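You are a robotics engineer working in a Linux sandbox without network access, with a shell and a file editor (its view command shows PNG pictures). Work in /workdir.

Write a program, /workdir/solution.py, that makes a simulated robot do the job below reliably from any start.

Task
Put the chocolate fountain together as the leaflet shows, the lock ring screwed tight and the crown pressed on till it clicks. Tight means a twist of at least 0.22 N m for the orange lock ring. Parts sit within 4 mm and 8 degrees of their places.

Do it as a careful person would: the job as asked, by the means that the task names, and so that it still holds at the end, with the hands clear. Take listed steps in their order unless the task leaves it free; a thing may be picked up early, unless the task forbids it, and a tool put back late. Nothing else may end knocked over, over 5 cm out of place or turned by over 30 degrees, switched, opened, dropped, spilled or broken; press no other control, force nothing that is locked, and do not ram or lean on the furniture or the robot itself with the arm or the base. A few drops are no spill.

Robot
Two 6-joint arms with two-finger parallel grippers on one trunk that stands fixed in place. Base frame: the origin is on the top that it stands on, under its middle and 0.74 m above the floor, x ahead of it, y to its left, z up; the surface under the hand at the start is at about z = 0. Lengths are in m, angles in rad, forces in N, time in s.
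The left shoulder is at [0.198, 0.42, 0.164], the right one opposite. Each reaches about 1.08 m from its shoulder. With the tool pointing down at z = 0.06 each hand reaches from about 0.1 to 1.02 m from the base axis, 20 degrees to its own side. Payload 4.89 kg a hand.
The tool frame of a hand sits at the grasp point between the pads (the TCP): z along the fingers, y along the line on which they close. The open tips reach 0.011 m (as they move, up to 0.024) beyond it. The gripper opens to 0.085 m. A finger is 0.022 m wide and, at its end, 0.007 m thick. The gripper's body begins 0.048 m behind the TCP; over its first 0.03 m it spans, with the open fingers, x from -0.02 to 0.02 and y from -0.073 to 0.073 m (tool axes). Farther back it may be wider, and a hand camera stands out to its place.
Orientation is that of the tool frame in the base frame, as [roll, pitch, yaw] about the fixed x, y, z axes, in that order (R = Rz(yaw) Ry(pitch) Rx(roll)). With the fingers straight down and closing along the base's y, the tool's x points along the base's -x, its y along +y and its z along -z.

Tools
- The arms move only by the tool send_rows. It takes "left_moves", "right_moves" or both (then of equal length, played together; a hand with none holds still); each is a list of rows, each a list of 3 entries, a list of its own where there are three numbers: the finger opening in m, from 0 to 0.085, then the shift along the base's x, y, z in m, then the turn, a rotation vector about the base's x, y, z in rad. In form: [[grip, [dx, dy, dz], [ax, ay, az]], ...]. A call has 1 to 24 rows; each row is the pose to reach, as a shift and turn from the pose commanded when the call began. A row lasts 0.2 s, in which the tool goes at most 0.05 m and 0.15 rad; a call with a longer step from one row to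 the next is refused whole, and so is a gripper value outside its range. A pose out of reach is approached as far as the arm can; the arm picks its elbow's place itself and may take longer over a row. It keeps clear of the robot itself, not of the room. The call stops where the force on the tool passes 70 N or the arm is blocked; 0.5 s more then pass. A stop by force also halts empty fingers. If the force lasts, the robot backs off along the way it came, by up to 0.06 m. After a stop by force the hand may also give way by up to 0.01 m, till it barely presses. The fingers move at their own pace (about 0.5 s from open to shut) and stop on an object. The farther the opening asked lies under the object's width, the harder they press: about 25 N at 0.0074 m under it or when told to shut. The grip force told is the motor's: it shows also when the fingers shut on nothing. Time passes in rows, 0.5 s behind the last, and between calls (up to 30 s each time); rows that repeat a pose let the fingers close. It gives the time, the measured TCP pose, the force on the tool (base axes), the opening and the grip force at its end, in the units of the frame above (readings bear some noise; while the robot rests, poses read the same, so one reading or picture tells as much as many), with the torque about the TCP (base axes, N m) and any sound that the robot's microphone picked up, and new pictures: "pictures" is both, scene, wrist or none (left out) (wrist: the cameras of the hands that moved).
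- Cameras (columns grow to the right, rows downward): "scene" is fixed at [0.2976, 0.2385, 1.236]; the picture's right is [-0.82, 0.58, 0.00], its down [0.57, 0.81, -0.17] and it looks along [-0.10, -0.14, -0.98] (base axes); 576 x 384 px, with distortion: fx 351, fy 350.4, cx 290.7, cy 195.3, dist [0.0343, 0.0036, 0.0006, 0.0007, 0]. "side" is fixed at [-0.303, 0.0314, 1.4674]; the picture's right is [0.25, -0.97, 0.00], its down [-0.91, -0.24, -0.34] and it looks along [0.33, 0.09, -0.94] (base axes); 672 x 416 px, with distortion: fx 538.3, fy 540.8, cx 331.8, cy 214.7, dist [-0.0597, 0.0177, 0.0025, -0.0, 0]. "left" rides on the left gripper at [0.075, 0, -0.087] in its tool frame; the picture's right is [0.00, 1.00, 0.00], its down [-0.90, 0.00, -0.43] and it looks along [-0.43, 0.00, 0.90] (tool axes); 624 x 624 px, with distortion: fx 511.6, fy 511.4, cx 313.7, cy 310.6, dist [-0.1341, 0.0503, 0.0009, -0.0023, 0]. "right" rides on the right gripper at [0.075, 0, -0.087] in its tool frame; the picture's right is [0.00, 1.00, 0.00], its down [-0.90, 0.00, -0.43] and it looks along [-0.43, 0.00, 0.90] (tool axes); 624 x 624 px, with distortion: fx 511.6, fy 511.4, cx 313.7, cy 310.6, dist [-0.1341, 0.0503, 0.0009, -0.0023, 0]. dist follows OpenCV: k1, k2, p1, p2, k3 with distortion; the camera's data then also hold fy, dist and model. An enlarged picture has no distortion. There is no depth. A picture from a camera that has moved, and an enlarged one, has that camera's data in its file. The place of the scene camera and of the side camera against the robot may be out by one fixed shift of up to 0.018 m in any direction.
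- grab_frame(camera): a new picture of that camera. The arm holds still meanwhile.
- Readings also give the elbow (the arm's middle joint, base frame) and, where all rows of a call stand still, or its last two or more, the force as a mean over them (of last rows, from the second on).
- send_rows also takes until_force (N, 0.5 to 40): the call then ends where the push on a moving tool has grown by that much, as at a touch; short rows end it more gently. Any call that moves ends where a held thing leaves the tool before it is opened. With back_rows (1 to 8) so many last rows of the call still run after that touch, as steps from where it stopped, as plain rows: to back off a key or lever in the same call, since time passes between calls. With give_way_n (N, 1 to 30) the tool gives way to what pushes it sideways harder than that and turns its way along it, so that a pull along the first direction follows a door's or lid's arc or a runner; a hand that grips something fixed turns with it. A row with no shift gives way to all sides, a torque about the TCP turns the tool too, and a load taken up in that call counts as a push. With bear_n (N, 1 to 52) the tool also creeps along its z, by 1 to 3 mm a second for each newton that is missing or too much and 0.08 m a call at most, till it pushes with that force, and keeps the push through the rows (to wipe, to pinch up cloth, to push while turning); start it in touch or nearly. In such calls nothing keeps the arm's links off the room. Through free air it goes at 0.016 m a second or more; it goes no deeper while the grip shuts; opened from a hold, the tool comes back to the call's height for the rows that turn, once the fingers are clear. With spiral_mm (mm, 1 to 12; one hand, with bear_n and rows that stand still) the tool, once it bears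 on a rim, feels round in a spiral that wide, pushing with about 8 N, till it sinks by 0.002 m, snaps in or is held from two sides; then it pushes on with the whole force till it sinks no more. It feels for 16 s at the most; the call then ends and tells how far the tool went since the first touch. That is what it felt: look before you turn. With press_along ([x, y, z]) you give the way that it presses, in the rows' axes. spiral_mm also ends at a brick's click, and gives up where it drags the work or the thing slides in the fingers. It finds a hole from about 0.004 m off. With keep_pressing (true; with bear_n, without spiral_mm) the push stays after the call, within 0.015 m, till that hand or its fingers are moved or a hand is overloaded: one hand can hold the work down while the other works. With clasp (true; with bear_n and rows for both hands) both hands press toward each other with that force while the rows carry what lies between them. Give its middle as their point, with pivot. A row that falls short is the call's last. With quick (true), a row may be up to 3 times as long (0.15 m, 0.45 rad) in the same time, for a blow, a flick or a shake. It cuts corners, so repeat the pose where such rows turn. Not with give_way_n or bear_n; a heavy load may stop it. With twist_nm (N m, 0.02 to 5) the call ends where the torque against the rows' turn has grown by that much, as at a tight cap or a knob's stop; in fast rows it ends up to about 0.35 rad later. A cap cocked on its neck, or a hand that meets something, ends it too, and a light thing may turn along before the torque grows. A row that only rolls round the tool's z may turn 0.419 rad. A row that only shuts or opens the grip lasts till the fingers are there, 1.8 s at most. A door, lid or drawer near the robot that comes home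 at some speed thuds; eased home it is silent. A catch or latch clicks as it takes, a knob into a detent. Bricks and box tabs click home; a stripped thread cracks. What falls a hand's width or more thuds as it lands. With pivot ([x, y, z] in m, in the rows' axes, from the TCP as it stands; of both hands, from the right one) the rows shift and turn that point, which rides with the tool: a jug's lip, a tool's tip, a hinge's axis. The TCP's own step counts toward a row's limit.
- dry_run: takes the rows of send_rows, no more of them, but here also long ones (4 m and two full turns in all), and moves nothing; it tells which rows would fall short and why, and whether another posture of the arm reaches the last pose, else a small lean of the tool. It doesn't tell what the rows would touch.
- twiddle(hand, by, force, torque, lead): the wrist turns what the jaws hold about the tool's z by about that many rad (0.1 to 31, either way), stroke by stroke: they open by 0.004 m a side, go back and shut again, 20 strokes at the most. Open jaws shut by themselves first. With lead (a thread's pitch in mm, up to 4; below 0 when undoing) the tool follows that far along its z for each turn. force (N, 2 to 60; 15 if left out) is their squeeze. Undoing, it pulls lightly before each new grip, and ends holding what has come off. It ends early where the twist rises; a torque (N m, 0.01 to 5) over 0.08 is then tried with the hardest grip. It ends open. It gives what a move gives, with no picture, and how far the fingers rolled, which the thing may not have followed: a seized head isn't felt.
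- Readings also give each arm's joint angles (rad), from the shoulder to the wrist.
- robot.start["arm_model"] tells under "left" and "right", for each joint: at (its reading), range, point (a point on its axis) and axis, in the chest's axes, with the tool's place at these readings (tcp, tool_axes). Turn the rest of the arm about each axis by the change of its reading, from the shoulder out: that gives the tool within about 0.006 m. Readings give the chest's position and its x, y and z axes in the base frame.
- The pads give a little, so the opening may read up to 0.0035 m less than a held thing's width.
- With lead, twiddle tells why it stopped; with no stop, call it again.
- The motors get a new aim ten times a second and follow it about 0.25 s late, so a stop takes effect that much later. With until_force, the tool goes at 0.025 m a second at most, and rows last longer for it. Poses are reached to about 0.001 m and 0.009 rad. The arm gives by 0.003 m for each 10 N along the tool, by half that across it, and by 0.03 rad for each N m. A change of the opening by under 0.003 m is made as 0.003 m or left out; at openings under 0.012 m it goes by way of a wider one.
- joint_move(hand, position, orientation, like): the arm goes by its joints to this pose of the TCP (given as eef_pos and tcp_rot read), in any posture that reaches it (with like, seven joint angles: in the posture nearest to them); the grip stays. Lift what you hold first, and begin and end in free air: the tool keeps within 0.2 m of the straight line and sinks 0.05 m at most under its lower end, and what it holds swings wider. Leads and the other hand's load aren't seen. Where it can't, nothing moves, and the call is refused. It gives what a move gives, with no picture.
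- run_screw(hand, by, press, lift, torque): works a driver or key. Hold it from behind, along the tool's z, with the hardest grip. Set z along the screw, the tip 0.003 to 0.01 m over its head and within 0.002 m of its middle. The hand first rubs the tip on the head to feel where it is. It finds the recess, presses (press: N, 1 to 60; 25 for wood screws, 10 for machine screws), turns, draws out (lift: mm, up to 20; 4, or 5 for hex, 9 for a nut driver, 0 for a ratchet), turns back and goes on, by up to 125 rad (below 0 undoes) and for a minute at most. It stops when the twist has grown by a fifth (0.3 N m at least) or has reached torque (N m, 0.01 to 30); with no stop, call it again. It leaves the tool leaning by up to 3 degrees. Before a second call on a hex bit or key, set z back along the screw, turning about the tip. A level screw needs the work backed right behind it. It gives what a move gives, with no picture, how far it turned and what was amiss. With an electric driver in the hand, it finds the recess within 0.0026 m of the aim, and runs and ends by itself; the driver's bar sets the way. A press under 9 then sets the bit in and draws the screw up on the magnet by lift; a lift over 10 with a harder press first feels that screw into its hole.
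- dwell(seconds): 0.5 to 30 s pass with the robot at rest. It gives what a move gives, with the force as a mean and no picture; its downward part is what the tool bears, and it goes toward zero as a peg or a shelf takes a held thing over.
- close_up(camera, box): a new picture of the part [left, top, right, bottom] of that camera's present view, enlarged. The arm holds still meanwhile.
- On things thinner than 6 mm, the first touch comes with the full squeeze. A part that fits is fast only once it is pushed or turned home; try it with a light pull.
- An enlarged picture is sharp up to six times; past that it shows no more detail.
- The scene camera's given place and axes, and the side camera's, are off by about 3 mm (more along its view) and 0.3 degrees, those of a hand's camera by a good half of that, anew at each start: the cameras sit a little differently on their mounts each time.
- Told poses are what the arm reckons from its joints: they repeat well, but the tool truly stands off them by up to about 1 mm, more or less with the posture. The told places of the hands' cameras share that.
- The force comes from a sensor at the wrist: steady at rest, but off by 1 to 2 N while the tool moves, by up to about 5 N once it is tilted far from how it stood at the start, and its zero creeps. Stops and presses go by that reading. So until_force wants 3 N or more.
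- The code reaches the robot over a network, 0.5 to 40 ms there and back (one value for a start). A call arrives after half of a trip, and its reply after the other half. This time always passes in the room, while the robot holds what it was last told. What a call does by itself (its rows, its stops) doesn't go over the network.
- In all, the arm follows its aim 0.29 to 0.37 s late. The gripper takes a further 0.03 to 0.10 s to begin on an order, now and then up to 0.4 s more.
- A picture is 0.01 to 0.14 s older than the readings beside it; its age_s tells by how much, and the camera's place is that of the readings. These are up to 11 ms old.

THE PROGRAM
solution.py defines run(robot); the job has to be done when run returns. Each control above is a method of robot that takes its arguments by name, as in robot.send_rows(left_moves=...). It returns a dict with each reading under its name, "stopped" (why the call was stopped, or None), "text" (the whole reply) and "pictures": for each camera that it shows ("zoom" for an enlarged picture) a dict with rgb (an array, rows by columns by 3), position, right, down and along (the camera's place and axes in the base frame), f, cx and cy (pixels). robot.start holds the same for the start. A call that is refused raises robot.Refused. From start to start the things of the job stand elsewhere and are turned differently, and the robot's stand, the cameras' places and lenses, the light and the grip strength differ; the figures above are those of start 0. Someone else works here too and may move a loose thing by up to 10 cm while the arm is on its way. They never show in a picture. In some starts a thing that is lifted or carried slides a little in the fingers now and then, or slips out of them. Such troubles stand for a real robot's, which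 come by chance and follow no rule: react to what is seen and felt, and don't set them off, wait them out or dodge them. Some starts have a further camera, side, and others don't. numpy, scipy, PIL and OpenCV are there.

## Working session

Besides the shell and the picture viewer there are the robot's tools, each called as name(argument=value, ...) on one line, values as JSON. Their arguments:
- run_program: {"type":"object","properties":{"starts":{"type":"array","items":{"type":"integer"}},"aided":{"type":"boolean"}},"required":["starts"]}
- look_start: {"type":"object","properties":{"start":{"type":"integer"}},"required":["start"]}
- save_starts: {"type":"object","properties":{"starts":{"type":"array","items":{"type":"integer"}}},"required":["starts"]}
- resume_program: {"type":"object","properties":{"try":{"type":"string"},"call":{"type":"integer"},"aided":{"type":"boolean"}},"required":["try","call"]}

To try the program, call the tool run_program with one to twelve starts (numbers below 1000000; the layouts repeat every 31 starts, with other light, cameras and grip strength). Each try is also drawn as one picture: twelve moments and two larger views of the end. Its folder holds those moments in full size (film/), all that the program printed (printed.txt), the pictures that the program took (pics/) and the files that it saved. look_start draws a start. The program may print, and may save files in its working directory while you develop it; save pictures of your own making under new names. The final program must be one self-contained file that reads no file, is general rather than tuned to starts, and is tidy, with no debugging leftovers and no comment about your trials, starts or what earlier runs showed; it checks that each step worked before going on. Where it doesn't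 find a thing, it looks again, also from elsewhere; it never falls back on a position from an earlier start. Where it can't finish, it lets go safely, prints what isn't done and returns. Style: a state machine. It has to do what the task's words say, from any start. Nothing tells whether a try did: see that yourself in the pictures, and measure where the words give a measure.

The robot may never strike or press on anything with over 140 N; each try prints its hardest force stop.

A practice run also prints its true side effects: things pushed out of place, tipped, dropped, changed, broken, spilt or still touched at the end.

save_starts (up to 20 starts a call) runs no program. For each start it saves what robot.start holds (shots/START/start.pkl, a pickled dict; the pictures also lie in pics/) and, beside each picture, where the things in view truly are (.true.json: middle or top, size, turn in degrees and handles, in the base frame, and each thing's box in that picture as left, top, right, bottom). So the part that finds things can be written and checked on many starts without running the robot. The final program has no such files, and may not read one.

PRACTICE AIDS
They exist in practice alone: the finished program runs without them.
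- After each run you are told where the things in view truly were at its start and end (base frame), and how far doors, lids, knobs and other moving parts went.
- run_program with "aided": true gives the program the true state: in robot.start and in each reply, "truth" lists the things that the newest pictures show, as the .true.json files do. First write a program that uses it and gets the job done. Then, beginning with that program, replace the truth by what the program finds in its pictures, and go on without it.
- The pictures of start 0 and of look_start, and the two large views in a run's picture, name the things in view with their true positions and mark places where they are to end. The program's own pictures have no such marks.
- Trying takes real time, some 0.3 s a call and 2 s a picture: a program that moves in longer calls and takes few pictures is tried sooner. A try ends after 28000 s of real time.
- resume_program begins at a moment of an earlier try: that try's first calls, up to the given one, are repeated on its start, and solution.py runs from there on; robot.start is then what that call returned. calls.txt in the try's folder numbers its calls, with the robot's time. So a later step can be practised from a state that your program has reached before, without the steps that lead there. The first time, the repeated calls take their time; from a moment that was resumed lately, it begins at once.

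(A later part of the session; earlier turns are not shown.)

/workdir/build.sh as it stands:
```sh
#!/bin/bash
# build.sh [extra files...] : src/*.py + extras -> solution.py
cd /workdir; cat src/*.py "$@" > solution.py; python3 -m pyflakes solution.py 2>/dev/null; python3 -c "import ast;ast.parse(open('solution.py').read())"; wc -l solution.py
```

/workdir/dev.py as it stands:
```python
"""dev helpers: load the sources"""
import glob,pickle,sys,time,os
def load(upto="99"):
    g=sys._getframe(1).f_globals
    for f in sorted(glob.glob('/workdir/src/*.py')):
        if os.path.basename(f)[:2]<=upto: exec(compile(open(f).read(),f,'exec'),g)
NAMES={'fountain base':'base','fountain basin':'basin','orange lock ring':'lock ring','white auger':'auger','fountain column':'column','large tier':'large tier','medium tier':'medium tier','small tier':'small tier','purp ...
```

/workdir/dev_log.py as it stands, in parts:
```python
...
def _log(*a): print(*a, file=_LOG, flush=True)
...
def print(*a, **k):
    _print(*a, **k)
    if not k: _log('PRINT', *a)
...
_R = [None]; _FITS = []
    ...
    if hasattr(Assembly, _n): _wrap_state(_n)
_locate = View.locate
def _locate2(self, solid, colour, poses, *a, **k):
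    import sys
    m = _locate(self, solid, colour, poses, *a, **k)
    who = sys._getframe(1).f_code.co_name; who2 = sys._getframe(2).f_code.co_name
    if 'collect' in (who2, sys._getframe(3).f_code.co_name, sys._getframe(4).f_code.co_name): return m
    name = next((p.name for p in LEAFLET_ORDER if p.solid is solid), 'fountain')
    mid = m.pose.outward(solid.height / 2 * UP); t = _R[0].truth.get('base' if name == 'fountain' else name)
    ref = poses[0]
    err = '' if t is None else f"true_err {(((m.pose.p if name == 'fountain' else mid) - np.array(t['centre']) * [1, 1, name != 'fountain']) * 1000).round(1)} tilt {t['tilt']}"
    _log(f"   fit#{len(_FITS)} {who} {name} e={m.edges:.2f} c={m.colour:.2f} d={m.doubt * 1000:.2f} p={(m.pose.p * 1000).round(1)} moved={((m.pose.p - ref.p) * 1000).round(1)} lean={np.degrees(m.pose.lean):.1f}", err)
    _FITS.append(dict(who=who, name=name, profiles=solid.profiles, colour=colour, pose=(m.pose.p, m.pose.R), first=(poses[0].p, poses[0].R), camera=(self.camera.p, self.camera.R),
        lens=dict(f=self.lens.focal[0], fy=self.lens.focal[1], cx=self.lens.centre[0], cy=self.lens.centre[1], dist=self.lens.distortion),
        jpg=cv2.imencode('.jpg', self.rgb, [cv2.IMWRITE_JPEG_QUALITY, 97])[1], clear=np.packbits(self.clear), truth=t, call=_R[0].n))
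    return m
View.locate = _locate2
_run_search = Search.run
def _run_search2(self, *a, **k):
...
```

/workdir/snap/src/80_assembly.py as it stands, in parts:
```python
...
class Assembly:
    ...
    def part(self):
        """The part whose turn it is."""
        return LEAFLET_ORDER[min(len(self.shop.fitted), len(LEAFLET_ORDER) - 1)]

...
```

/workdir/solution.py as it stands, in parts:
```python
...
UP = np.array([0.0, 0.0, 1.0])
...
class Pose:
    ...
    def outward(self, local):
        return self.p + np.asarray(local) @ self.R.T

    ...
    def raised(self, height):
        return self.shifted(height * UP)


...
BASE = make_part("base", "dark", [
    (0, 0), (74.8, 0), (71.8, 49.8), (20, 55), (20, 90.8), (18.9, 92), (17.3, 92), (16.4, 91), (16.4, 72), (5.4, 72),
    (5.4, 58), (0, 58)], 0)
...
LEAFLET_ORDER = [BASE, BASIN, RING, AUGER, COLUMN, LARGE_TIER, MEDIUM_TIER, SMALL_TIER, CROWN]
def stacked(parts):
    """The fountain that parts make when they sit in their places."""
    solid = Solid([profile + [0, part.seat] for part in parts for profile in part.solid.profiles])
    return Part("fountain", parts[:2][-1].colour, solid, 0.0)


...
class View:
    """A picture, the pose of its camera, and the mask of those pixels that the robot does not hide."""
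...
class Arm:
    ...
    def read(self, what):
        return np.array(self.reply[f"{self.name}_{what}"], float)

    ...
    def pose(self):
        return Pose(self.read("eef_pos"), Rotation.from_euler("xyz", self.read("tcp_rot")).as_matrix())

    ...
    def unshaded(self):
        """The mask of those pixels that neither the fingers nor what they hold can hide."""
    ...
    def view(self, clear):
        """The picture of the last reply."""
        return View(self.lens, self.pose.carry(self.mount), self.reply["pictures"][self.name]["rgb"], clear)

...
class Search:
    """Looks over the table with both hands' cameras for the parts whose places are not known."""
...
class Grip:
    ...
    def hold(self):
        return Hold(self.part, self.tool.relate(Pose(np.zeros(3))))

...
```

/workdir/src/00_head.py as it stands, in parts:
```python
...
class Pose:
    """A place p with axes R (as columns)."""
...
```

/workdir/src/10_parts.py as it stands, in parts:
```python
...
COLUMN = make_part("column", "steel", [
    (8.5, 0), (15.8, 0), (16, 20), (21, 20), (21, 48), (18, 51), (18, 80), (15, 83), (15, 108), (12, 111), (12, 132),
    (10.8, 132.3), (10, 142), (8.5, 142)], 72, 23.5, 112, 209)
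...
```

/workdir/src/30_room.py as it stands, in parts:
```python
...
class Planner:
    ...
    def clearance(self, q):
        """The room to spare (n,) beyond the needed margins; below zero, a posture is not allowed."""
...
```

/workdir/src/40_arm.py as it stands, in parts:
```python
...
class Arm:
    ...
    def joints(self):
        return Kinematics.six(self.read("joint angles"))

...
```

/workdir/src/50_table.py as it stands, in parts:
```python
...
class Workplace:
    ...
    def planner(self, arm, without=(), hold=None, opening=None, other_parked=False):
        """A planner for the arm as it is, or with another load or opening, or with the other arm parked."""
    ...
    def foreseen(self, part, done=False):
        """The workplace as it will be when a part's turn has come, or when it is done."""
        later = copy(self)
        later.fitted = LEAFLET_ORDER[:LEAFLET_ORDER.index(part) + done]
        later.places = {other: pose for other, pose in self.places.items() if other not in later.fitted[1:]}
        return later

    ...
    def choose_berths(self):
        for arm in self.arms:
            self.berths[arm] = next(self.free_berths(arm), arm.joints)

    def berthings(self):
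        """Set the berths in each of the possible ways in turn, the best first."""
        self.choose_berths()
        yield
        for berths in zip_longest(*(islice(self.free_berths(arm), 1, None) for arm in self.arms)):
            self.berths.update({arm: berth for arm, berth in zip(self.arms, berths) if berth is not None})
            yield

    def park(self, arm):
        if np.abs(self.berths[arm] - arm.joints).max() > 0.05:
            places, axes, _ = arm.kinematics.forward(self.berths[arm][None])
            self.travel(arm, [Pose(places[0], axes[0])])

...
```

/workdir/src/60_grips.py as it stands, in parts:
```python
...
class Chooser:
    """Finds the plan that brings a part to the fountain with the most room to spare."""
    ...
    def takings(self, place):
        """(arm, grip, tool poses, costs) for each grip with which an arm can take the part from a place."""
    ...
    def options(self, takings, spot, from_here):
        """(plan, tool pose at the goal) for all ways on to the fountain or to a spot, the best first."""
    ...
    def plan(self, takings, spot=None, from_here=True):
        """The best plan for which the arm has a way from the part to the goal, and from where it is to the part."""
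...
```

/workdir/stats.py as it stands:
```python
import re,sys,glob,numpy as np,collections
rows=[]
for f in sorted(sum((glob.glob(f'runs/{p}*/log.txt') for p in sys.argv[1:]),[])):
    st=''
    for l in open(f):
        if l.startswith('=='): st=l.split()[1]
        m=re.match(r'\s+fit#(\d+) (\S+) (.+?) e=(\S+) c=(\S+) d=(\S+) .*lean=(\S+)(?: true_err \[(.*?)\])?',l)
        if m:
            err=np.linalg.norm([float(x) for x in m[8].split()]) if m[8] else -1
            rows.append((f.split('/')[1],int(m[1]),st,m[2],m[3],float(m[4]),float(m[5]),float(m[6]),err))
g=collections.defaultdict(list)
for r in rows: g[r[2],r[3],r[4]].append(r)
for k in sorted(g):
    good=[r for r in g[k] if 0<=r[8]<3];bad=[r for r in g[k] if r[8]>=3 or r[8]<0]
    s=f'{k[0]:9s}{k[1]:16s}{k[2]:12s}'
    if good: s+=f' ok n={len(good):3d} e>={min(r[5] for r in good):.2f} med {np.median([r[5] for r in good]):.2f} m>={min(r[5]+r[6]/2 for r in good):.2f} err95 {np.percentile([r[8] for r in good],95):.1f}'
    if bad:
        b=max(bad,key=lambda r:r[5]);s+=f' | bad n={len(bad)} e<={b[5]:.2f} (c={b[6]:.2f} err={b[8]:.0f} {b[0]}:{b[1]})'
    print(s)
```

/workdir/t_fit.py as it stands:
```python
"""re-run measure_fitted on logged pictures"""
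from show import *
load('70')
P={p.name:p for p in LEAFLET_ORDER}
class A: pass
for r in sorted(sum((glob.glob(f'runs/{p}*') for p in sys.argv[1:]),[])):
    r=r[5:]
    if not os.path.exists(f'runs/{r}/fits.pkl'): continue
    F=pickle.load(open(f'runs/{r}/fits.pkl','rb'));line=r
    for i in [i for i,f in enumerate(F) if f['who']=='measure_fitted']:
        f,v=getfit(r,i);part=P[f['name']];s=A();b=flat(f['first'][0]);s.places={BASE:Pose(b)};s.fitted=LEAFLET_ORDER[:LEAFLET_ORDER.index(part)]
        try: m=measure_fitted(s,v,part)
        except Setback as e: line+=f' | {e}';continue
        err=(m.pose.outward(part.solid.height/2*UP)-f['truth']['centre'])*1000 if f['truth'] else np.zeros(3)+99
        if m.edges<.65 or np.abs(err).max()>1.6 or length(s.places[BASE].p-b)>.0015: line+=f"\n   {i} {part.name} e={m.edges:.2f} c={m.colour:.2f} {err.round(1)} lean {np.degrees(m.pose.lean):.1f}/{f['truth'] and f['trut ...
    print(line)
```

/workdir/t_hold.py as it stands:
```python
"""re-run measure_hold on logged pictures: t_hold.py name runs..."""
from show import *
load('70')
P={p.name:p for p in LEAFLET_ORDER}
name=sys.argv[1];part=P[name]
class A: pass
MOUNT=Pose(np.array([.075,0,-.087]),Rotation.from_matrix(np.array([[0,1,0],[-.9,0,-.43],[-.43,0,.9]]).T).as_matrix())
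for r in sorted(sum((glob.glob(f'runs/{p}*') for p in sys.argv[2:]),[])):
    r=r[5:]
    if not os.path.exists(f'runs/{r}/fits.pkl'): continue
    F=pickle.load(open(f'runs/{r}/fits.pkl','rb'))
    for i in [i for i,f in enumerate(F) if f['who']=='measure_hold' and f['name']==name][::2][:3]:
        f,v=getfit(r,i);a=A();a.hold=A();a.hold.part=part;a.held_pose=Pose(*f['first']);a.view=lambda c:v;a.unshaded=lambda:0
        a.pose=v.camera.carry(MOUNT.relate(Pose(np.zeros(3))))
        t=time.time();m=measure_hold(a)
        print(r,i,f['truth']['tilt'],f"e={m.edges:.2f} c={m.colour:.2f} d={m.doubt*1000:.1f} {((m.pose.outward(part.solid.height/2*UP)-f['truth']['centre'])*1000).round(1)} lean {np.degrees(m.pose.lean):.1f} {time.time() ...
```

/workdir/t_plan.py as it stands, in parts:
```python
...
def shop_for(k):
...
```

```bash
cd /workdir; cat > t_c.py <<'E'
from t_plan import *
w=shop_for(1)
for a in w.arms+w.arms[:1]: w.choose_berths();w.park(a)
w.places[COLUMN]=Pose(np.array([.22,-.257,0]))
w=w.foreseen(COLUMN)
print({p.name:q.p.round(2) for p,q in w.places.items()})
c=Chooser(w,COLUMN)
for _ in w.berthings():
    print('berths',[np.degrees(w.berths[a][[0,2]]).round() for a in w.arms],[w.planner(a).clearance(w.berths[a][None]).round(3) for a in w.arms])
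    T=c.takings(w.places[COLUMN]);print([(t[0].name,np.isfinite(t[3]).sum()) for t in T]);O=c.options(T,None,True);print(len(O),c.plan(T))
a=w.arms[1];print(w.planner(a).clearance(w.BERTHS).round(3), w.planner(a).clearance(a.joints[None]))
E
OMP_NUM_THREADS=1 python t_c.py
```

```text
{'base': array([0.24, 0.1 , 0.  ]), 'column': array([ 0.22, -0.26,  0.  ]), 'large tier': array([ 0.21, -0.12,  0.  ]), 'medium tier': array([ 0.36, -0.35,  0.  ]), 'small tier': array([ 0.06, -0.28,  0.  ]), 'crown': array([0.08, 0.24, 0.  ])}
berths [array([-50.,  89.]), array([-50.,  89.])] [array([0.063]), array([-0.031])]
[('right', np.int64(13)), ('right', np.int64(13)), ('right', np.int64(15)), ('right', np.int64(17)), ('right', np.int64(20)), ('right', np.int64(23)), ('right', np.int64(16)), ('right', np.int64(13)), ('right', np.int64(12)), ('right', np.int64(11))]
0 None
berths [array([-35.,  89.]), array([-50.,  89.])] [array([0.058]), array([-0.031])]
[('right', np.int64(13)), ('right', np.int64(13)), ('right', np.int64(15)), ('right', np.int64(17)), ('right', np.int64(20)), ('right', np.int64(23)), ('right', np.int64(16)), ('right', np.int64(13)), ('right', np.int64(12)), ('right', np.int64(11))]
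0 None
berths [array([-20.,  57.]), array([-50.,  89.])] [array([0.05]), array([-0.031])]
[('right', np.int64(13)), ('right', np.int64(13)), ('right', np.int64(15)), ('right', np.int64(17)), ('right', np.int64(20)), ('right', np.int64(23)), ('right', np.int64(16)), ('right', np.int64(13)), ('right', np.int64(12)), ('right', np.int64(11))]
0 None
berths [array([-90.,  57.]), array([-50.,  89.])] [array([0.009]), array([-0.031])]
[('right', np.int64(13)), ('right', np.int64(13)), ('right', np.int64(15)), ('right', np.int64(17)), ('right', np.int64(20)), ('right', np.int64(23)), ('right', np.int64(16)), ('right', np.int64(13)), ('right', np.int64(12)), ('right', np.int64(11))]
0 None
berths [array([-5., 57.]), array([-50.,  89.])] [array([0.047]), array([-0.031])]
[('right', np.int64(13)), ('right', np.int64(13)), ('right', np.int64(15)), ('right', np.int64(17)), ('right', np.int64(20)), ('right', np.int64(23)), ('right', np.int64(16)), ('right', np.int64(13)), ('right', np.int64(12)), ('right', np.int64(11))]
0 None
berths [array([15., 57.]), array([-50.,  89.])] [array([0.055]), array([-0.031])]
[('right', np.int64(13)), ('right', np.int64(13)), ('right', np.int64(15)), ('right', np.int64(17)), ('right', np.int64(20)), ('right', np.int64(23)), ('right', np.int64(16)), ('right', np.int64(13)), ('right', np.int64(12)), ('right', np.int64(11))]
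0 None
berths [array([35., 57.]), array([-50.,  89.])] [array([0.063]), array([-0.031])]
[('right', np.int64(13)), ('right', np.int64(13)), ('right', np.int64(15)), ('right', np.int64(17)), ('right', np.int64(20)), ('right', np.int64(23)), ('right', np.int64(16)), ('right', np.int64(13)), ('right', np.int64(12)), ('right', np.int64(11))]
0 None
berths [array([50., 57.]), array([-50.,  89.])] [array([0.063]), array([-0.031])]
[('right', np.int64(13)), ('right', np.int64(13)), ('right', np.int64(15)), ('right', np.int64(17)), ('right', np.int64(20)), ('right', np.int64(23)), ('right', np.int64(16)), ('right', np.int64(13)), ('right', np.int64(12)), ('right', np.int64(11))]
0 None
[-0.031 -0.027 -0.101  0.002 -0.081  0.04   0.043  0.057  0.063] [-0.0311978]
```

```bash
cd /workdir
sed -i "s/who = sys._getframe(1).f_code.co_name; who2/who = sys._getframe(1).f_code.co_name; who = sys._getframe(2).f_code.co_name if who[0] == '<' else who; who2/" dev_log.py
python - <<'E'
s=open('/workdir/dev_log.py').read()
old=s[s.index("_locate = View.locate"):s.index("_run_search = Search.run")]
new='''def _logfit(who, self, solid, colour, m, ref):
    name = next((p.name for p in LEAFLET_ORDER if p.solid is solid), 'fountain')
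    mid = m.pose.outward(solid.height / 2 * UP); t = _R[0].truth.get('base' if name == 'fountain' else name)
    err = '' if t is None else f"true_err {(((m.pose.p if name == 'fountain' else mid) - np.array(t['centre']) * [1, 1, name != 'fountain']) * 1000).round(1)} tilt {t['tilt']}"
    _log(f"   fit#{len(_FITS)} {who} {name} e={m.edges:.2f} c={m.colour:.2f} d={m.doubt * 1000:.2f} p={(m.pose.p * 1000).round(1)} moved={((m.pose.p - ref.p) * 1000).round(1)} lean={np.degrees(m.pose.lean):.1f}", err)
    _FITS.append(dict(who=who, name=name, profiles=solid.profiles, colour=colour, pose=(m.pose.p, m.pose.R), first=(ref.p, ref.R), camera=(self.camera.p, self.camera.R),
        lens=dict(f=self.lens.focal[0], fy=self.lens.focal[1], cx=self.lens.centre[0], cy=self.lens.centre[1], dist=self.lens.distortion),
        jpg=cv2.imencode('.jpg', self.rgb, [cv2.IMWRITE_JPEG_QUALITY, 97])[1], clear=np.packbits(self.clear), truth=t, call=_R[0].n))
    return m
_lr = View.locate_resting
def _lr2(self, part, pose):
    import sys
    m = _lr(self, part, pose)
    if 'collect' in (sys._getframe(1).f_code.co_name, sys._getframe(2).f_code.co_name): return m
    return _logfit('locate_resting', self, part.solid, part.colour, m, pose)
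View.locate_resting = _lr2
_mh = measure_hold
def measure_hold(arm): return _logfit('measure_hold', arm.view(arm.unshaded()), arm.hold.part.solid, arm.hold.part.colour, _mh(arm), arm.held_pose)
_mf = measure_fitted
def measure_fitted(shop, view, part):
    ref = shop.places[BASE].raised(part.seat); return _logfit('measure_fitted', view, part.solid, part.colour, _mf(shop, view, part), ref)
_mfo = match_fountain
def match_fountain(shop, view, parts, shifts):
    ref = shop.places[BASE]; f = stacked(parts); return _logfit('match_fountain', view, f.solid, f.colour, _mfo(shop, view, parts, shifts), ref)
'''
open('/workdir/dev_log.py','w').write(s.replace(old,new))
E
./build.sh dev_log.py; python -m pyflakes solution.py 2>&1 | head; python -c "import solution" ; rm -f log.txt
```

```text
2035 solution.py
python3.13: No module named pyflakes
```

run_program(starts=[151,140,135,141,154,124,26,163,166,171,172,185], aided=true)

```text
start 151: the program ran to its end; ended at 565 s after 206 calls; force stops 0; side effects: none; picture: runs/022_start151/film.png
truly, at the start (base frame, m): fountain base middle [0.26, 0.131, 0.046], turned -102.0 degrees; fountain basin middle [0.226, 0.336, 0.016], turned 88.0 degrees; white auger middle [0.472, -0.009, 0.082], turned -84.0 degrees; fountain column middle [0.361, 0.324, 0.071], turned -41.0 degrees; large tier middle [0.26, -0.081, 0.018], turned 177.0 degrees; medium tier middle [0.367, -0.255, 0.017], turned 173.0 degrees; small tier middle [0.125, -0.245, 0.015], turned 110.0 degrees; orange lock ring middle [0.13, 0.537, 0.007], turned 26.0 degrees; purple crown middle [0.421, 0.486, 0.012], turned -5.0 degrees; leaflet middle [0.629, 0.008, 0.133], turned -89.0 degrees; drying block middle [0.469, 0.027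, 0.015], turned -84.0 degrees; milk pan middle [0.68, -0.41, 0.049], turned -90.0 degrees
truly, at the end (base frame, m): fountain base middle [0.258, 0.132, 0.046], turned -112.0 degrees; fountain basin middle [0.259, 0.132, 0.071], turned 34.0 degrees; white auger middle [0.259, 0.132, 0.134], turned -84.0 degrees; fountain column middle [0.259, 0.133, 0.143], turned -86.0 degrees; large tier middle [0.259, 0.133, 0.121], turned -168.0 degrees; medium tier middle [0.259, 0.133, 0.154], turned -172.0 degrees; small tier middle [0.259, 0.133, 0.184], turned 106.0 degrees; orange lock ring middle [0.258, 0.132, 0.084], turned -110.0 degrees; purple crown middle [0.259, 0.133, 0.216], turned -66.0 degrees
basin: fitted, -0.1 mm and 0.1 degrees off its seat
lock ring: fitted, -1.0 mm and 0.6 degrees off its seat
auger: fitted, -0.3 mm and 6.3 degrees off its seat
column: fitted, +0.2 mm and 0.2 degrees off its seat
large tier: fitted, +0.4 mm and 0.7 degrees off its seat
medium tier: fitted, +0.6 mm and 0.4 degrees off its seat
small tier: it is not where it was
small tier: it is not where it was
small tier: fitted, +0.8 mm and 0.3 degrees off its seat
crown: fitted, +0.3 mm and 0.2 degrees off its seat
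The fountain is put together.

start 140: the program ran to its end; ended at 544 s after 197 calls; force stops 0; side effects: none; picture: runs/022_start140/film.png
truly, at the start (base frame, m): fountain base middle [0.438, 0.066, 0.046], turned 142.0 degrees; fountain basin middle [0.162, 0.116, 0.016], turned 101.0 degrees; white auger middle [0.458, -0.203, 0.082], turned -99.0 degrees; fountain column middle [0.234, -0.091, 0.071], turned -170.0 degrees; large tier middle [0.196, -0.255, 0.018], turned -99.0 degrees; medium tier middle [0.228, -0.501, 0.017], turned -79.0 degrees; small tier middle [0.598, -0.359, 0.015], turned 9.0 degrees; orange lock ring middle [0.291, 0.272, 0.007], turned -46.0 degrees; purple crown middle [0.389, 0.256, 0.012], turned -173.0 degrees; drying block middle [0.464, -0.168, 0.015], turned -99.0 degrees; leaflet middle [0.691, -0.047, 0.133], turned -97.0 degrees; milk pan middle [0.68, -0.61, 0.049], turned -90.0 degrees
truly, at the end (base frame, m): fountain base middle [0.436, 0.066, 0.046], turned 132.0 degrees; fountain basin middle [0.436, 0.066, 0.071], turned 106.0 degrees; white auger middle [0.436, 0.066, 0.134], turned -84.0 degrees; fountain column middle [0.437, 0.066, 0.143], turned -141.0 degrees; large tier middle [0.437, 0.067, 0.121], turned -99.0 degrees; medium tier middle [0.437, 0.066, 0.155], turned 26.0 degrees; small tier middle [0.437, 0.066, 0.184], turned 54.0 degrees; orange lock ring middle [0.436, 0.066, 0.084], turned -79.0 degrees; purple crown middle [0.437, 0.066, 0.216], turned 157.0 degrees
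basin: fitted, +0.4 mm and 0.1 degrees off its seat
lock ring: fitted, +0.2 mm and 0.7 degrees off its seat
auger: fitted, -1.0 mm and 6.5 degrees off its seat
column: fitted, +0.3 mm and 0.1 degrees off its seat
large tier: it is not where it was
large tier: fitted, -0.0 mm and 0.9 degrees off its seat
medium tier: fitted, -0.3 mm and 0.4 degrees off its seat
small tier: fitted, +0.2 mm and 0.6 degrees off its seat
crown: fitted, +0.6 mm and 0.1 degrees off its seat
The fountain is put together.

start 135: the program ran to its end; ended at 584 s after 213 calls; force stops 0; side effects: none; picture: runs/022_start135/film.png
truly, at the start (base frame, m): fountain base middle [0.351, -0.013, 0.046], turned -87.0 degrees; fountain basin middle [0.341, 0.212, 0.016], turned -107.0 degrees; white auger middle [0.375, -0.249, 0.082], turned -102.0 degrees; fountain column middle [0.502, -0.241, 0.071], turned -59.0 degrees; large tier middle [0.162, -0.179, 0.018], turned -111.0 degrees; medium tier middle [0.433, -0.414, 0.017], turned -145.0 degrees; small tier middle [0.236, -0.352, 0.015], turned -89.0 degrees; orange lock ring middle [0.006, 0.283, 0.007], turned 79.0 degrees; purple crown middle [0.121, 0.159, 0.012], turned 27.0 degrees; leaflet middle [0.614, 0.095, 0.133], turned -98.0 degrees; milk pan middle [0.63, -0.56, 0.049], turned -90.0 degrees; drying block middle [0.383, -0.214, 0.015], turned -102.0 degrees
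truly, at the end (base frame, m): fountain base middle [0.35, -0.012, 0.046], turned -91.0 degrees; fountain basin middle [0.351, -0.012, 0.071], turned -126.0 degrees; white auger middle [0.35, -0.011, 0.134], turned -74.0 degrees; fountain column middle [0.351, -0.011, 0.143], turned -29.0 degrees; large tier middle [0.351, -0.011, 0.121], turned -112.0 degrees; medium tier middle [0.351, -0.011, 0.155], turned -86.0 degrees; small tier middle [0.351, -0.011, 0.184], turned -41.0 degrees; orange lock ring middle [0.35, -0.012, 0.084], turned 90.0 degrees; purple crown middle [0.351, -0.011, 0.216], turned 29.0 degrees; milk pan middle [0.63, -0.56, 0.049], turned -90.0 degrees
basin: fitted, +0.1 mm and 0.1 degrees off its seat
lock ring: it is not where it was
lock ring: fitted, -0.6 mm and 0.5 degrees off its seat
auger: fitted, +2.0 mm and 0.2 degrees off its seat
column: fitted, -0.1 mm and 0.1 degrees off its seat
large tier: fitted, +0.7 mm and 0.6 degrees off its seat
medium tier: fitted, +0.9 mm and 0.4 degrees off its seat
small tier: fitted, +1.0 mm and 0.8 degrees off its seat
crown: fitted, +0.3 mm and 0.3 degrees off its seat
The fountain is put together.

start 141: the program ran to its end; ended at 651 s after 246 calls; force stops 0; side effects: none; picture: runs/022_start141/film.png
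truly, at the start (base frame, m): fountain base middle [0.378, 0.142, 0.046], turned 104.0 degrees; fountain basin middle [0.294, 0.385, 0.016], turned -13.0 degrees; white auger middle [0.442, -0.09, 0.082], turned -80.0 degrees; fountain column middle [0.514, -0.251, 0.071], turned -89.0 degrees; large tier middle [0.301, -0.072, 0.018], turned -89.0 degrees; medium tier middle [0.385, -0.278, 0.017], turned 6.0 degrees; small tier middle [0.164, -0.127, 0.015], turned -9.0 degrees; orange lock ring middle [0.129, 0.564, 0.007], turned 40.0 degrees; purple crown middle [0.357, 0.548, 0.012], turned 144.0 degrees; drying block middle [0.436, -0.055, 0.015], turned -80.0 degrees; leaflet middle [0.66, 0.183, 0.133], turned -75.0 degrees; milk pan middle [0.68, -0.41, 0.049], turned -90.0 degrees
truly, at the end (base frame, m): fountain base middle [0.377, 0.143, 0.046], turned 103.0 degrees; fountain basin middle [0.377, 0.143, 0.071], turned -45.0 degrees; white auger middle [0.377, 0.143, 0.134], turned -62.0 degrees; fountain column middle [0.377, 0.143, 0.143], turned -85.0 degrees; large tier middle [0.377, 0.143, 0.121], turned -60.0 degrees; medium tier middle [0.377, 0.143, 0.154], turned 50.0 degrees; small tier middle [0.377, 0.143, 0.184], turned -9.0 degrees; orange lock ring middle [0.377, 0.143, 0.084], turned -88.0 degrees; purple crown middle [0.377, 0.143, 0.216], turned 74.0 degrees
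basin: it is not where it was
basin: fitted, +0.2 mm and 0.1 degrees off its seat
lock ring: fitted, -0.1 mm and 0.8 degrees off its seat
auger: fitted, -0.2 mm and 0.6 degrees off its seat
column: the left arm was stopped: stopped in row 7 (left hand): the held thing left the tool; the commanded pose is now the measured one
column: the right arm was stopped: stopped in row 5 (right hand): the held thing left the tool; the commanded pose is now the measured one
column: fitted, +0.2 mm and 0.3 degrees off its seat
large tier: fitted, +0.4 mm and 0.7 degrees off its seat
medium tier: fitted, -0.3 mm and 0.7 degrees off its seat
small tier: fitted, +0.2 mm and 0.2 degrees off its seat
crown: fitted, +0.2 mm and 0.5 degrees off its seat
The fountain is put together.

start 154: the program ran to its end; ended at 487 s after 183 calls; force stops 0; side effects: none; picture: runs/022_start154/film.png
truly, at the start (base frame, m): fountain base middle [0.343, 0.207, 0.046], turned -93.0 degrees; fountain basin middle [0.306, 0.449, 0.016], turned -120.0 degrees; white auger middle [0.45, -0.041, 0.082], turned -114.0 degrees; fountain column middle [0.512, 0.232, 0.071], turned 4.0 degrees; large tier middle [0.246, 0.033, 0.018], turned 165.0 degrees; medium tier middle [0.472, -0.199, 0.017], turned 88.0 degrees; small tier middle [0.288, -0.173, 0.015], turned -148.0 degrees; orange lock ring middle [0.46, 0.691, 0.007], turned 40.0 degrees; purple crown middle [0.491, 0.4, 0.012], turned -129.0 degrees; leaflet middle [0.678, 0.247, 0.133], turned -81.0 degrees; drying block middle [0.465, -0.008, 0.015], turned -114.0 degrees; milk pan middle [0.68, -0.31, 0.049], turned -90.0 degrees
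truly, at the end (base frame, m): fountain base middle [0.341, 0.208, 0.046], turned -101.0 degrees; fountain basin middle [0.341, 0.207, 0.071], turned 172.0 degrees; white auger middle [0.341, 0.208, 0.134], turned -85.0 degrees; fountain column middle [0.341, 0.208, 0.143], turned -8.0 degrees; large tier middle [0.341, 0.208, 0.121], turned -166.0 degrees; medium tier middle [0.341, 0.208, 0.154], turned 123.0 degrees; small tier middle [0.341, 0.208, 0.184], turned -99.0 degrees; orange lock ring middle [0.341, 0.208, 0.084], turned -34.0 degrees; purple crown middle [0.341, 0.208, 0.216], turned -159.0 degrees
basin: fitted, +0.8 mm and 0.0 degrees off its seat
lock ring: fitted, +0.1 mm and 0.8 degrees off its seat
auger: fitted, -0.7 mm and 5.3 degrees off its seat
column: fitted, +0.4 mm and 0.1 degrees off its seat
large tier: fitted, +0.9 mm and 0.7 degrees off its seat
medium tier: the left arm was stopped: stopped in row 7 (left hand): the held thing left the tool; the commanded pose is now the measured one
medium tier: fitted, +1.0 mm and 0.9 degrees off its seat
small tier: fitted, +1.3 mm and 0.8 degrees off its seat
crown: fitted, +0.5 mm and 0.1 degrees off its seat
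The fountain is put together.

start 124: the program ran to its end; ended at 533 s after 190 calls; force stops 0; side effects: none; picture: runs/022_start124/film.png
truly, at the start (base frame, m): fountain base middle [0.235, 0.164, 0.046], turned -180.0 degrees; fountain basin middle [0.268, 0.378, 0.016], turned 175.0 degrees; white auger middle [0.413, 0.008, 0.082], turned -92.0 degrees; fountain column middle [0.028, -0.128, 0.071], turned -30.0 degrees; large tier middle [0.229, -0.026, 0.018], turned -128.0 degrees; medium tier middle [0.409, -0.196, 0.017], turned 70.0 degrees; small tier middle [0.137, -0.248, 0.015], turned 88.0 degrees; orange lock ring middle [0.087, 0.572, 0.007], turned 134.0 degrees; purple crown middle [0.339, 0.544, 0.012], turned -138.0 degrees; leaflet middle [0.636, 0.15, 0.133], turned -86.0 degrees; drying block middle [0.415, 0.044, 0.015], turned -92.0 degrees; milk pan middle [0.63, -0.41, 0.049], turned -90.0 degrees
truly, at the end (base frame, m): fountain base middle [0.235, 0.164, 0.046], turned 179.0 degrees; fountain basin middle [0.235, 0.164, 0.071], turned 125.0 degrees; white auger middle [0.235, 0.164, 0.134], turned -91.0 degrees; fountain column middle [0.235, 0.165, 0.143], turned 32.0 degrees; large tier middle [0.235, 0.165, 0.121], turned -113.0 degrees; medium tier middle [0.235, 0.165, 0.155], turned 85.0 degrees; small tier middle [0.235, 0.165, 0.184], turned 13.0 degrees; orange lock ring middle [0.235, 0.164, 0.084], turned -20.0 degrees; purple crown middle [0.235, 0.165, 0.216], turned 148.0 degrees; milk pan middle [0.63, -0.41, 0.049], turned -90.0 degrees
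basin: fitted, +0.7 mm and 0.2 degrees off its seat
lock ring: fitted, +0.0 mm and 0.5 degrees off its seat
auger: fitted, +1.0 mm and 6.1 degrees off its seat
column: fitted, +0.2 mm and 0.1 degrees off its seat
large tier: fitted, +1.0 mm and 0.8 degrees off its seat
medium tier: fitted, +1.2 mm and 0.2 degrees off its seat
small tier: fitted, +0.5 mm and 0.9 degrees off its seat
crown: fitted, +0.9 mm and 0.1 degrees off its seat
The fountain is put together.

start 26: the program ran to its end; ended at 512 s after 184 calls; force stops 0; side effects: none; picture: runs/022_start26/film.png
truly, at the start (base frame, m): fountain base middle [0.232, 0.149, 0.046], turned -97.0 degrees; fountain basin middle [0.313, 0.461, 0.016], turned 92.0 degrees; white auger middle [0.351, -0.087, 0.082], turned -94.0 degrees; fountain column middle [0.391, 0.257, 0.071], turned -60.0 degrees; large tier middle [0.173, -0.024, 0.018], turned 179.0 degrees; medium tier middle [0.389, -0.234, 0.017], turned -32.0 degrees; small tier middle [0.219, -0.228, 0.015], turned 175.0 degrees; orange lock ring middle [0.11, 0.294, 0.007], turned -132.0 degrees; purple crown middle [0.481, 0.019, 0.012], turned 166.0 degrees; leaflet middle [0.652, 0.153, 0.133], turned -86.0 degrees; milk pan middle [0.63, -0.36, 0.049], turned -90.0 degrees; drying block middle [0.353, -0.051, 0.015], turned -94.0 degrees
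truly, at the end (base frame, m): fountain base middle [0.232, 0.15, 0.046], turned -99.0 degrees; fountain basin middle [0.232, 0.149, 0.071], turned 14.0 degrees; white auger middle [0.232, 0.15, 0.134], turned -77.0 degrees; fountain column middle [0.232, 0.15, 0.143], turned -89.0 degrees; large tier middle [0.232, 0.15, 0.121], turned -166.0 degrees; medium tier middle [0.232, 0.15, 0.155], turned -12.0 degrees; small tier middle [0.232, 0.15, 0.184], turned -155.0 degrees; orange lock ring middle [0.232, 0.15, 0.084], turned -143.0 degrees; purple crown middle [0.232, 0.15, 0.216], turned -164.0 degrees
basin: fitted, -0.1 mm and 0.1 degrees off its seat
lock ring: fitted, -0.4 mm and 0.6 degrees off its seat
auger: fitted, +0.6 mm and 4.9 degrees off its seat
column: fitted, +0.1 mm and 0.1 degrees off its seat
large tier: fitted, +0.3 mm and 0.4 degrees off its seat
medium tier: fitted, +0.9 mm and 0.2 degrees off its seat
small tier: fitted, +0.7 mm and 0.9 degrees off its seat
crown: fitted, -0.3 mm and 0.0 degrees off its seat
The fountain is put together.

start 163: the program ran to its end; ended at 491 s after 177 calls; force stops 0; side effects: none; picture: runs/022_start163/film.png
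truly, at the start (base frame, m): fountain base middle [0.407, 0.214, 0.046], turned -88.0 degrees; fountain basin middle [0.369, 0.45, 0.016], turned 16.0 degrees; white auger middle [0.404, -0.026, 0.082], turned -97.0 degrees; fountain column middle [0.501, -0.088, 0.071], turned 15.0 degrees; large tier middle [0.281, -0.039, 0.018], turned 3.0 degrees; medium tier middle [0.382, -0.301, 0.017], turned 133.0 degrees; small tier middle [0.116, -0.058, 0.015], turned -75.0 degrees; orange lock ring middle [0.179, 0.486, 0.007], turned 5.0 degrees; purple crown middle [0.234, 0.216, 0.012], turned 139.0 degrees; leaflet middle [0.666, 0.232, 0.133], turned -82.0 degrees; drying block middle [0.409, 0.01, 0.015], turned -97.0 degrees; milk pan middle [0.68, -0.36, 0.049], turned -90.0 degrees
truly, at the end (base frame, m): fountain base middle [0.406, 0.215, 0.046], turned -99.0 degrees; fountain basin middle [0.406, 0.215, 0.071], turned -40.0 degrees; white auger middle [0.406, 0.215, 0.134], turned -63.0 degrees; fountain column middle [0.406, 0.214, 0.143], turned 45.0 degrees; large tier middle [0.406, 0.214, 0.121], turned 31.0 degrees; medium tier middle [0.406, 0.214, 0.154], turned 177.0 degrees; small tier middle [0.406, 0.214, 0.184], turned -19.0 degrees; orange lock ring middle [0.406, 0.215, 0.084], turned -88.0 degrees; purple crown middle [0.406, 0.214, 0.216], turned 139.0 degrees
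basin: fitted, +0.4 mm and 0.2 degrees off its seat
lock ring: fitted, -1.0 mm and 0.7 degrees off its seat
auger: fitted, -0.9 mm and 0.2 degrees off its seat
column: fitted, -0.3 mm and 0.3 degrees off its seat
large tier: fitted, +1.1 mm and 0.6 degrees off its seat
medium tier: fitted, +0.7 mm and 0.2 degrees off its seat
small tier: fitted, +0.3 mm and 0.2 degrees off its seat
crown: fitted, -0.2 mm and 0.2 degrees off its seat
The fountain is put together.

start 166: the program ran to its end; ended at 864 s after 406 calls; force stops 0; side effects: none; picture: runs/022_start166/film.png
truly, at the start (base frame, m): fountain base middle [0.351, -0.013, 0.046], turned -87.0 degrees; fountain basin middle [0.341, 0.212, 0.016], turned -107.0 degrees; white auger middle [0.375, -0.249, 0.082], turned -102.0 degrees; fountain column middle [0.502, -0.241, 0.071], turned -59.0 degrees; large tier middle [0.162, -0.179, 0.018], turned -111.0 degrees; medium tier middle [0.433, -0.414, 0.017], turned -145.0 degrees; small tier middle [0.236, -0.352, 0.015], turned -89.0 degrees; orange lock ring middle [0.006, 0.283, 0.007], turned 79.0 degrees; purple crown middle [0.121, 0.159, 0.012], turned 27.0 degrees; leaflet middle [0.614, 0.095, 0.133], turned -98.0 degrees; milk pan middle [0.63, -0.56, 0.049], turned -90.0 degrees; drying block middle [0.383, -0.214, 0.015], turned -102.0 degrees
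truly, at the end (base frame, m): fountain base middle [0.35, -0.012, 0.046], turned -93.0 degrees; fountain basin middle [0.35, -0.012, 0.071], turned -127.0 degrees; white auger middle [0.35, -0.012, 0.134], turned -87.0 degrees; fountain column middle [0.35, -0.012, 0.143], turned -28.0 degrees; large tier middle [0.35, -0.012, 0.121], turned -112.0 degrees; medium tier middle [0.35, -0.012, 0.155], turned -85.0 degrees; small tier middle [0.35, -0.012, 0.184], turned -44.0 degrees; orange lock ring middle [0.35, -0.012, 0.084], turned 79.0 degrees; purple crown middle [0.176, 0.108, 0.012], turned 85.0 degrees; milk pan middle [0.63, -0.56, 0.049], turned -90.0 degrees
basin: fitted, +0.7 mm and 0.3 degrees off its seat
lock ring: fitted, -0.8 mm and 0.9 degrees off its seat
auger: fitted, -1.0 mm and 0.2 degrees off its seat
column: fitted, -0.2 mm and 0.2 degrees off its seat
large tier: fitted, +1.0 mm and 0.5 degrees off its seat
medium tier: fitted, +1.0 mm and 0.3 degrees off its seat
small tier: fitted, +0.6 mm and 0.7 degrees off its seat
crown: the left arm was stopped: stopped in row 5 (left hand): the held thing left the tool; the commanded pose is now the measured one
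crown: can't find the crown
crown: can't find the crown
crown: can't find the crown
crown: can't find the crown
crown: can't find the crown
crown: can't find the crown
crown: can't find the crown
crown: can't find the crown
crown: can't find the crown
crown: can't find the crown
Not done: crown

start 171: the program ran to its end; ended at 554 s after 201 calls; force stops 0; side effects: none; picture: runs/022_start171/film.png
truly, at the start (base frame, m): fountain base middle [0.438, 0.066, 0.046], turned 142.0 degrees; fountain basin middle [0.162, 0.116, 0.016], turned 101.0 degrees; white auger middle [0.458, -0.203, 0.082], turned -99.0 degrees; fountain column middle [0.234, -0.091, 0.071], turned -170.0 degrees; large tier middle [0.196, -0.255, 0.018], turned -99.0 degrees; medium tier middle [0.229, -0.501, 0.017], turned -79.0 degrees; small tier middle [0.599, -0.359, 0.015], turned 9.0 degrees; orange lock ring middle [0.291, 0.273, 0.007], turned -46.0 degrees; purple crown middle [0.389, 0.256, 0.012], turned -173.0 degrees; milk pan middle [0.68, -0.61, 0.049], turned -90.0 degrees; leaflet middle [0.691, -0.047, 0.133], turned -97.0 degrees; drying block middle [0.464, -0.168, 0.015], turned -99.0 degrees
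truly, at the end (base frame, m): fountain base middle [0.437, 0.066, 0.046], turned 140.0 degrees; fountain basin middle [0.437, 0.066, 0.071], turned 118.0 degrees; white auger middle [0.437, 0.067, 0.134], turned -85.0 degrees; fountain column middle [0.437, 0.067, 0.143], turned -140.0 degrees; large tier middle [0.437, 0.067, 0.121], turned -133.0 degrees; medium tier middle [0.437, 0.067, 0.155], turned 11.0 degrees; small tier middle [0.437, 0.067, 0.184], turned 49.0 degrees; orange lock ring middle [0.437, 0.066, 0.084], turned -85.0 degrees; purple crown middle [0.437, 0.067, 0.216], turned 173.0 degrees
basin: fitted, +0.2 mm and 0.1 degrees off its seat
lock ring: fitted, -0.6 mm and 0.6 degrees off its seat
auger: fitted, +2.1 mm and 2.3 degrees off its seat
column: fitted, -0.0 mm and 0.2 degrees off its seat
large tier: fitted, +0.1 mm and 0.5 degrees off its seat
medium tier: the right arm was stopped: stopped in row 6 (right hand): the held thing left the tool; the commanded pose is now the measured one
medium tier: fitted, +0.4 mm and 0.4 degrees off its seat
small tier: fitted, +0.2 mm and 0.3 degrees off its seat
crown: fitted, +0.3 mm and 0.3 degrees off its seat
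The fountain is put together.

start 172: the program ran to its end; ended at 511 s after 194 calls; force stops 0; side effects: none; picture: runs/022_start172/film.png
truly, at the start (base frame, m): fountain base middle [0.378, 0.143, 0.046], turned 104.0 degrees; fountain basin middle [0.293, 0.385, 0.016], turned -13.0 degrees; white auger middle [0.442, -0.09, 0.082], turned -80.0 degrees; fountain column middle [0.514, -0.251, 0.071], turned -89.0 degrees; large tier middle [0.301, -0.072, 0.018], turned -89.0 degrees; medium tier middle [0.385, -0.278, 0.017], turned 6.0 degrees; small tier middle [0.164, -0.127, 0.015], turned -9.0 degrees; orange lock ring middle [0.129, 0.564, 0.007], turned 40.0 degrees; purple crown middle [0.356, 0.548, 0.012], turned 144.0 degrees; drying block middle [0.436, -0.055, 0.015], turned -80.0 degrees; milk pan middle [0.68, -0.41, 0.049], turned -90.0 degrees; leaflet middle [0.66, 0.183, 0.133], turned -75.0 degrees
truly, at the end (base frame, m): fountain base middle [0.377, 0.143, 0.046], turned 100.0 degrees; fountain basin middle [0.377, 0.143, 0.071], turned -66.0 degrees; white auger middle [0.377, 0.143, 0.134], turned -64.0 degrees; fountain column middle [0.377, 0.143, 0.143], turned -63.0 degrees; large tier middle [0.377, 0.143, 0.121], turned -60.0 degrees; medium tier middle [0.377, 0.143, 0.154], turned 33.0 degrees; small tier middle [0.377, 0.143, 0.184], turned 34.0 degrees; orange lock ring middle [0.377, 0.143, 0.084], turned -91.0 degrees; purple crown middle [0.377, 0.143, 0.216], turned 69.0 degrees
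basin: the left arm was stopped: stopped in row 5 (left hand): the held thing left the tool; the commanded pose is now the measured one
basin: fitted, -0.5 mm and 0.1 degrees off its seat
lock ring: fitted, -0.9 mm and 0.7 degrees off its seat
auger: fitted, -0.9 mm and 0.1 degrees off its seat
column: fitted, +0.0 mm and 0.3 degrees off its seat
large tier: fitted, -0.2 mm and 0.1 degrees off its seat
medium tier: it is not where it was
medium tier: fitted, +0.0 mm and 0.1 degrees off its seat
small tier: fitted, +0.4 mm and 0.6 degrees off its seat
crown: fitted, -0.0 mm and 0.1 degrees off its seat
The fountain is put together.

start 185: the program ran to its end; ended at 594 s after 220 calls; force stops 0; side effects: none; picture: runs/022_start185/film.png
truly, at the start (base frame, m): fountain base middle [0.343, 0.207, 0.046], turned -93.0 degrees; fountain basin middle [0.306, 0.449, 0.016], turned -120.0 degrees; white auger middle [0.45, -0.041, 0.082], turned -114.0 degrees; fountain column middle [0.512, 0.232, 0.071], turned 4.0 degrees; large tier middle [0.246, 0.033, 0.018], turned 165.0 degrees; medium tier middle [0.472, -0.199, 0.017], turned 88.0 degrees; small tier middle [0.288, -0.173, 0.015], turned -148.0 degrees; orange lock ring middle [0.46, 0.691, 0.007], turned 40.0 degrees; purple crown middle [0.491, 0.4, 0.012], turned -129.0 degrees; leaflet middle [0.678, 0.247, 0.133], turned -81.0 degrees; drying block middle [0.465, -0.008, 0.015], turned -114.0 degrees
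truly, at the end (base frame, m): fountain base middle [0.341, 0.208, 0.046], turned -102.0 degrees; fountain basin middle [0.341, 0.207, 0.071], turned -176.0 degrees; white auger middle [0.341, 0.208, 0.134], turned -88.0 degrees; fountain column middle [0.34, 0.208, 0.143], turned -18.0 degrees; large tier middle [0.34, 0.208, 0.121], turned -165.0 degrees; medium tier middle [0.34, 0.208, 0.154], turned 118.0 degrees; small tier middle [0.34, 0.208, 0.184], turned -100.0 degrees; orange lock ring middle [0.341, 0.208, 0.084], turned -37.0 degrees; purple crown middle [0.34, 0.208, 0.216], turned -143.0 degrees
basin: the left arm was stopped: stopped in row 7 (left hand): the held thing left the tool; the commanded pose is now the measured one
basin: fitted, +1.2 mm and 0.1 degrees off its seat
lock ring: fitted, +0.3 mm and 0.7 degrees off its seat
auger: fitted, -0.1 mm and 0.2 degrees off its seat
column: the left arm was stopped: stopped in row 8 (left hand): the held thing left the tool; the commanded pose is now the measured one
column: it is not on the fountain
column: fitted, +0.5 mm and 0.2 degrees off its seat
large tier: fitted, +1.4 mm and 1.0 degrees off its seat
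medium tier: fitted, +1.2 mm and 0.8 degrees off its seat
small tier: fitted, +1.9 mm and 0.8 degrees off its seat
crown: fitted, +0.6 mm and 0.1 degrees off its seat
The fountain is put together.
```

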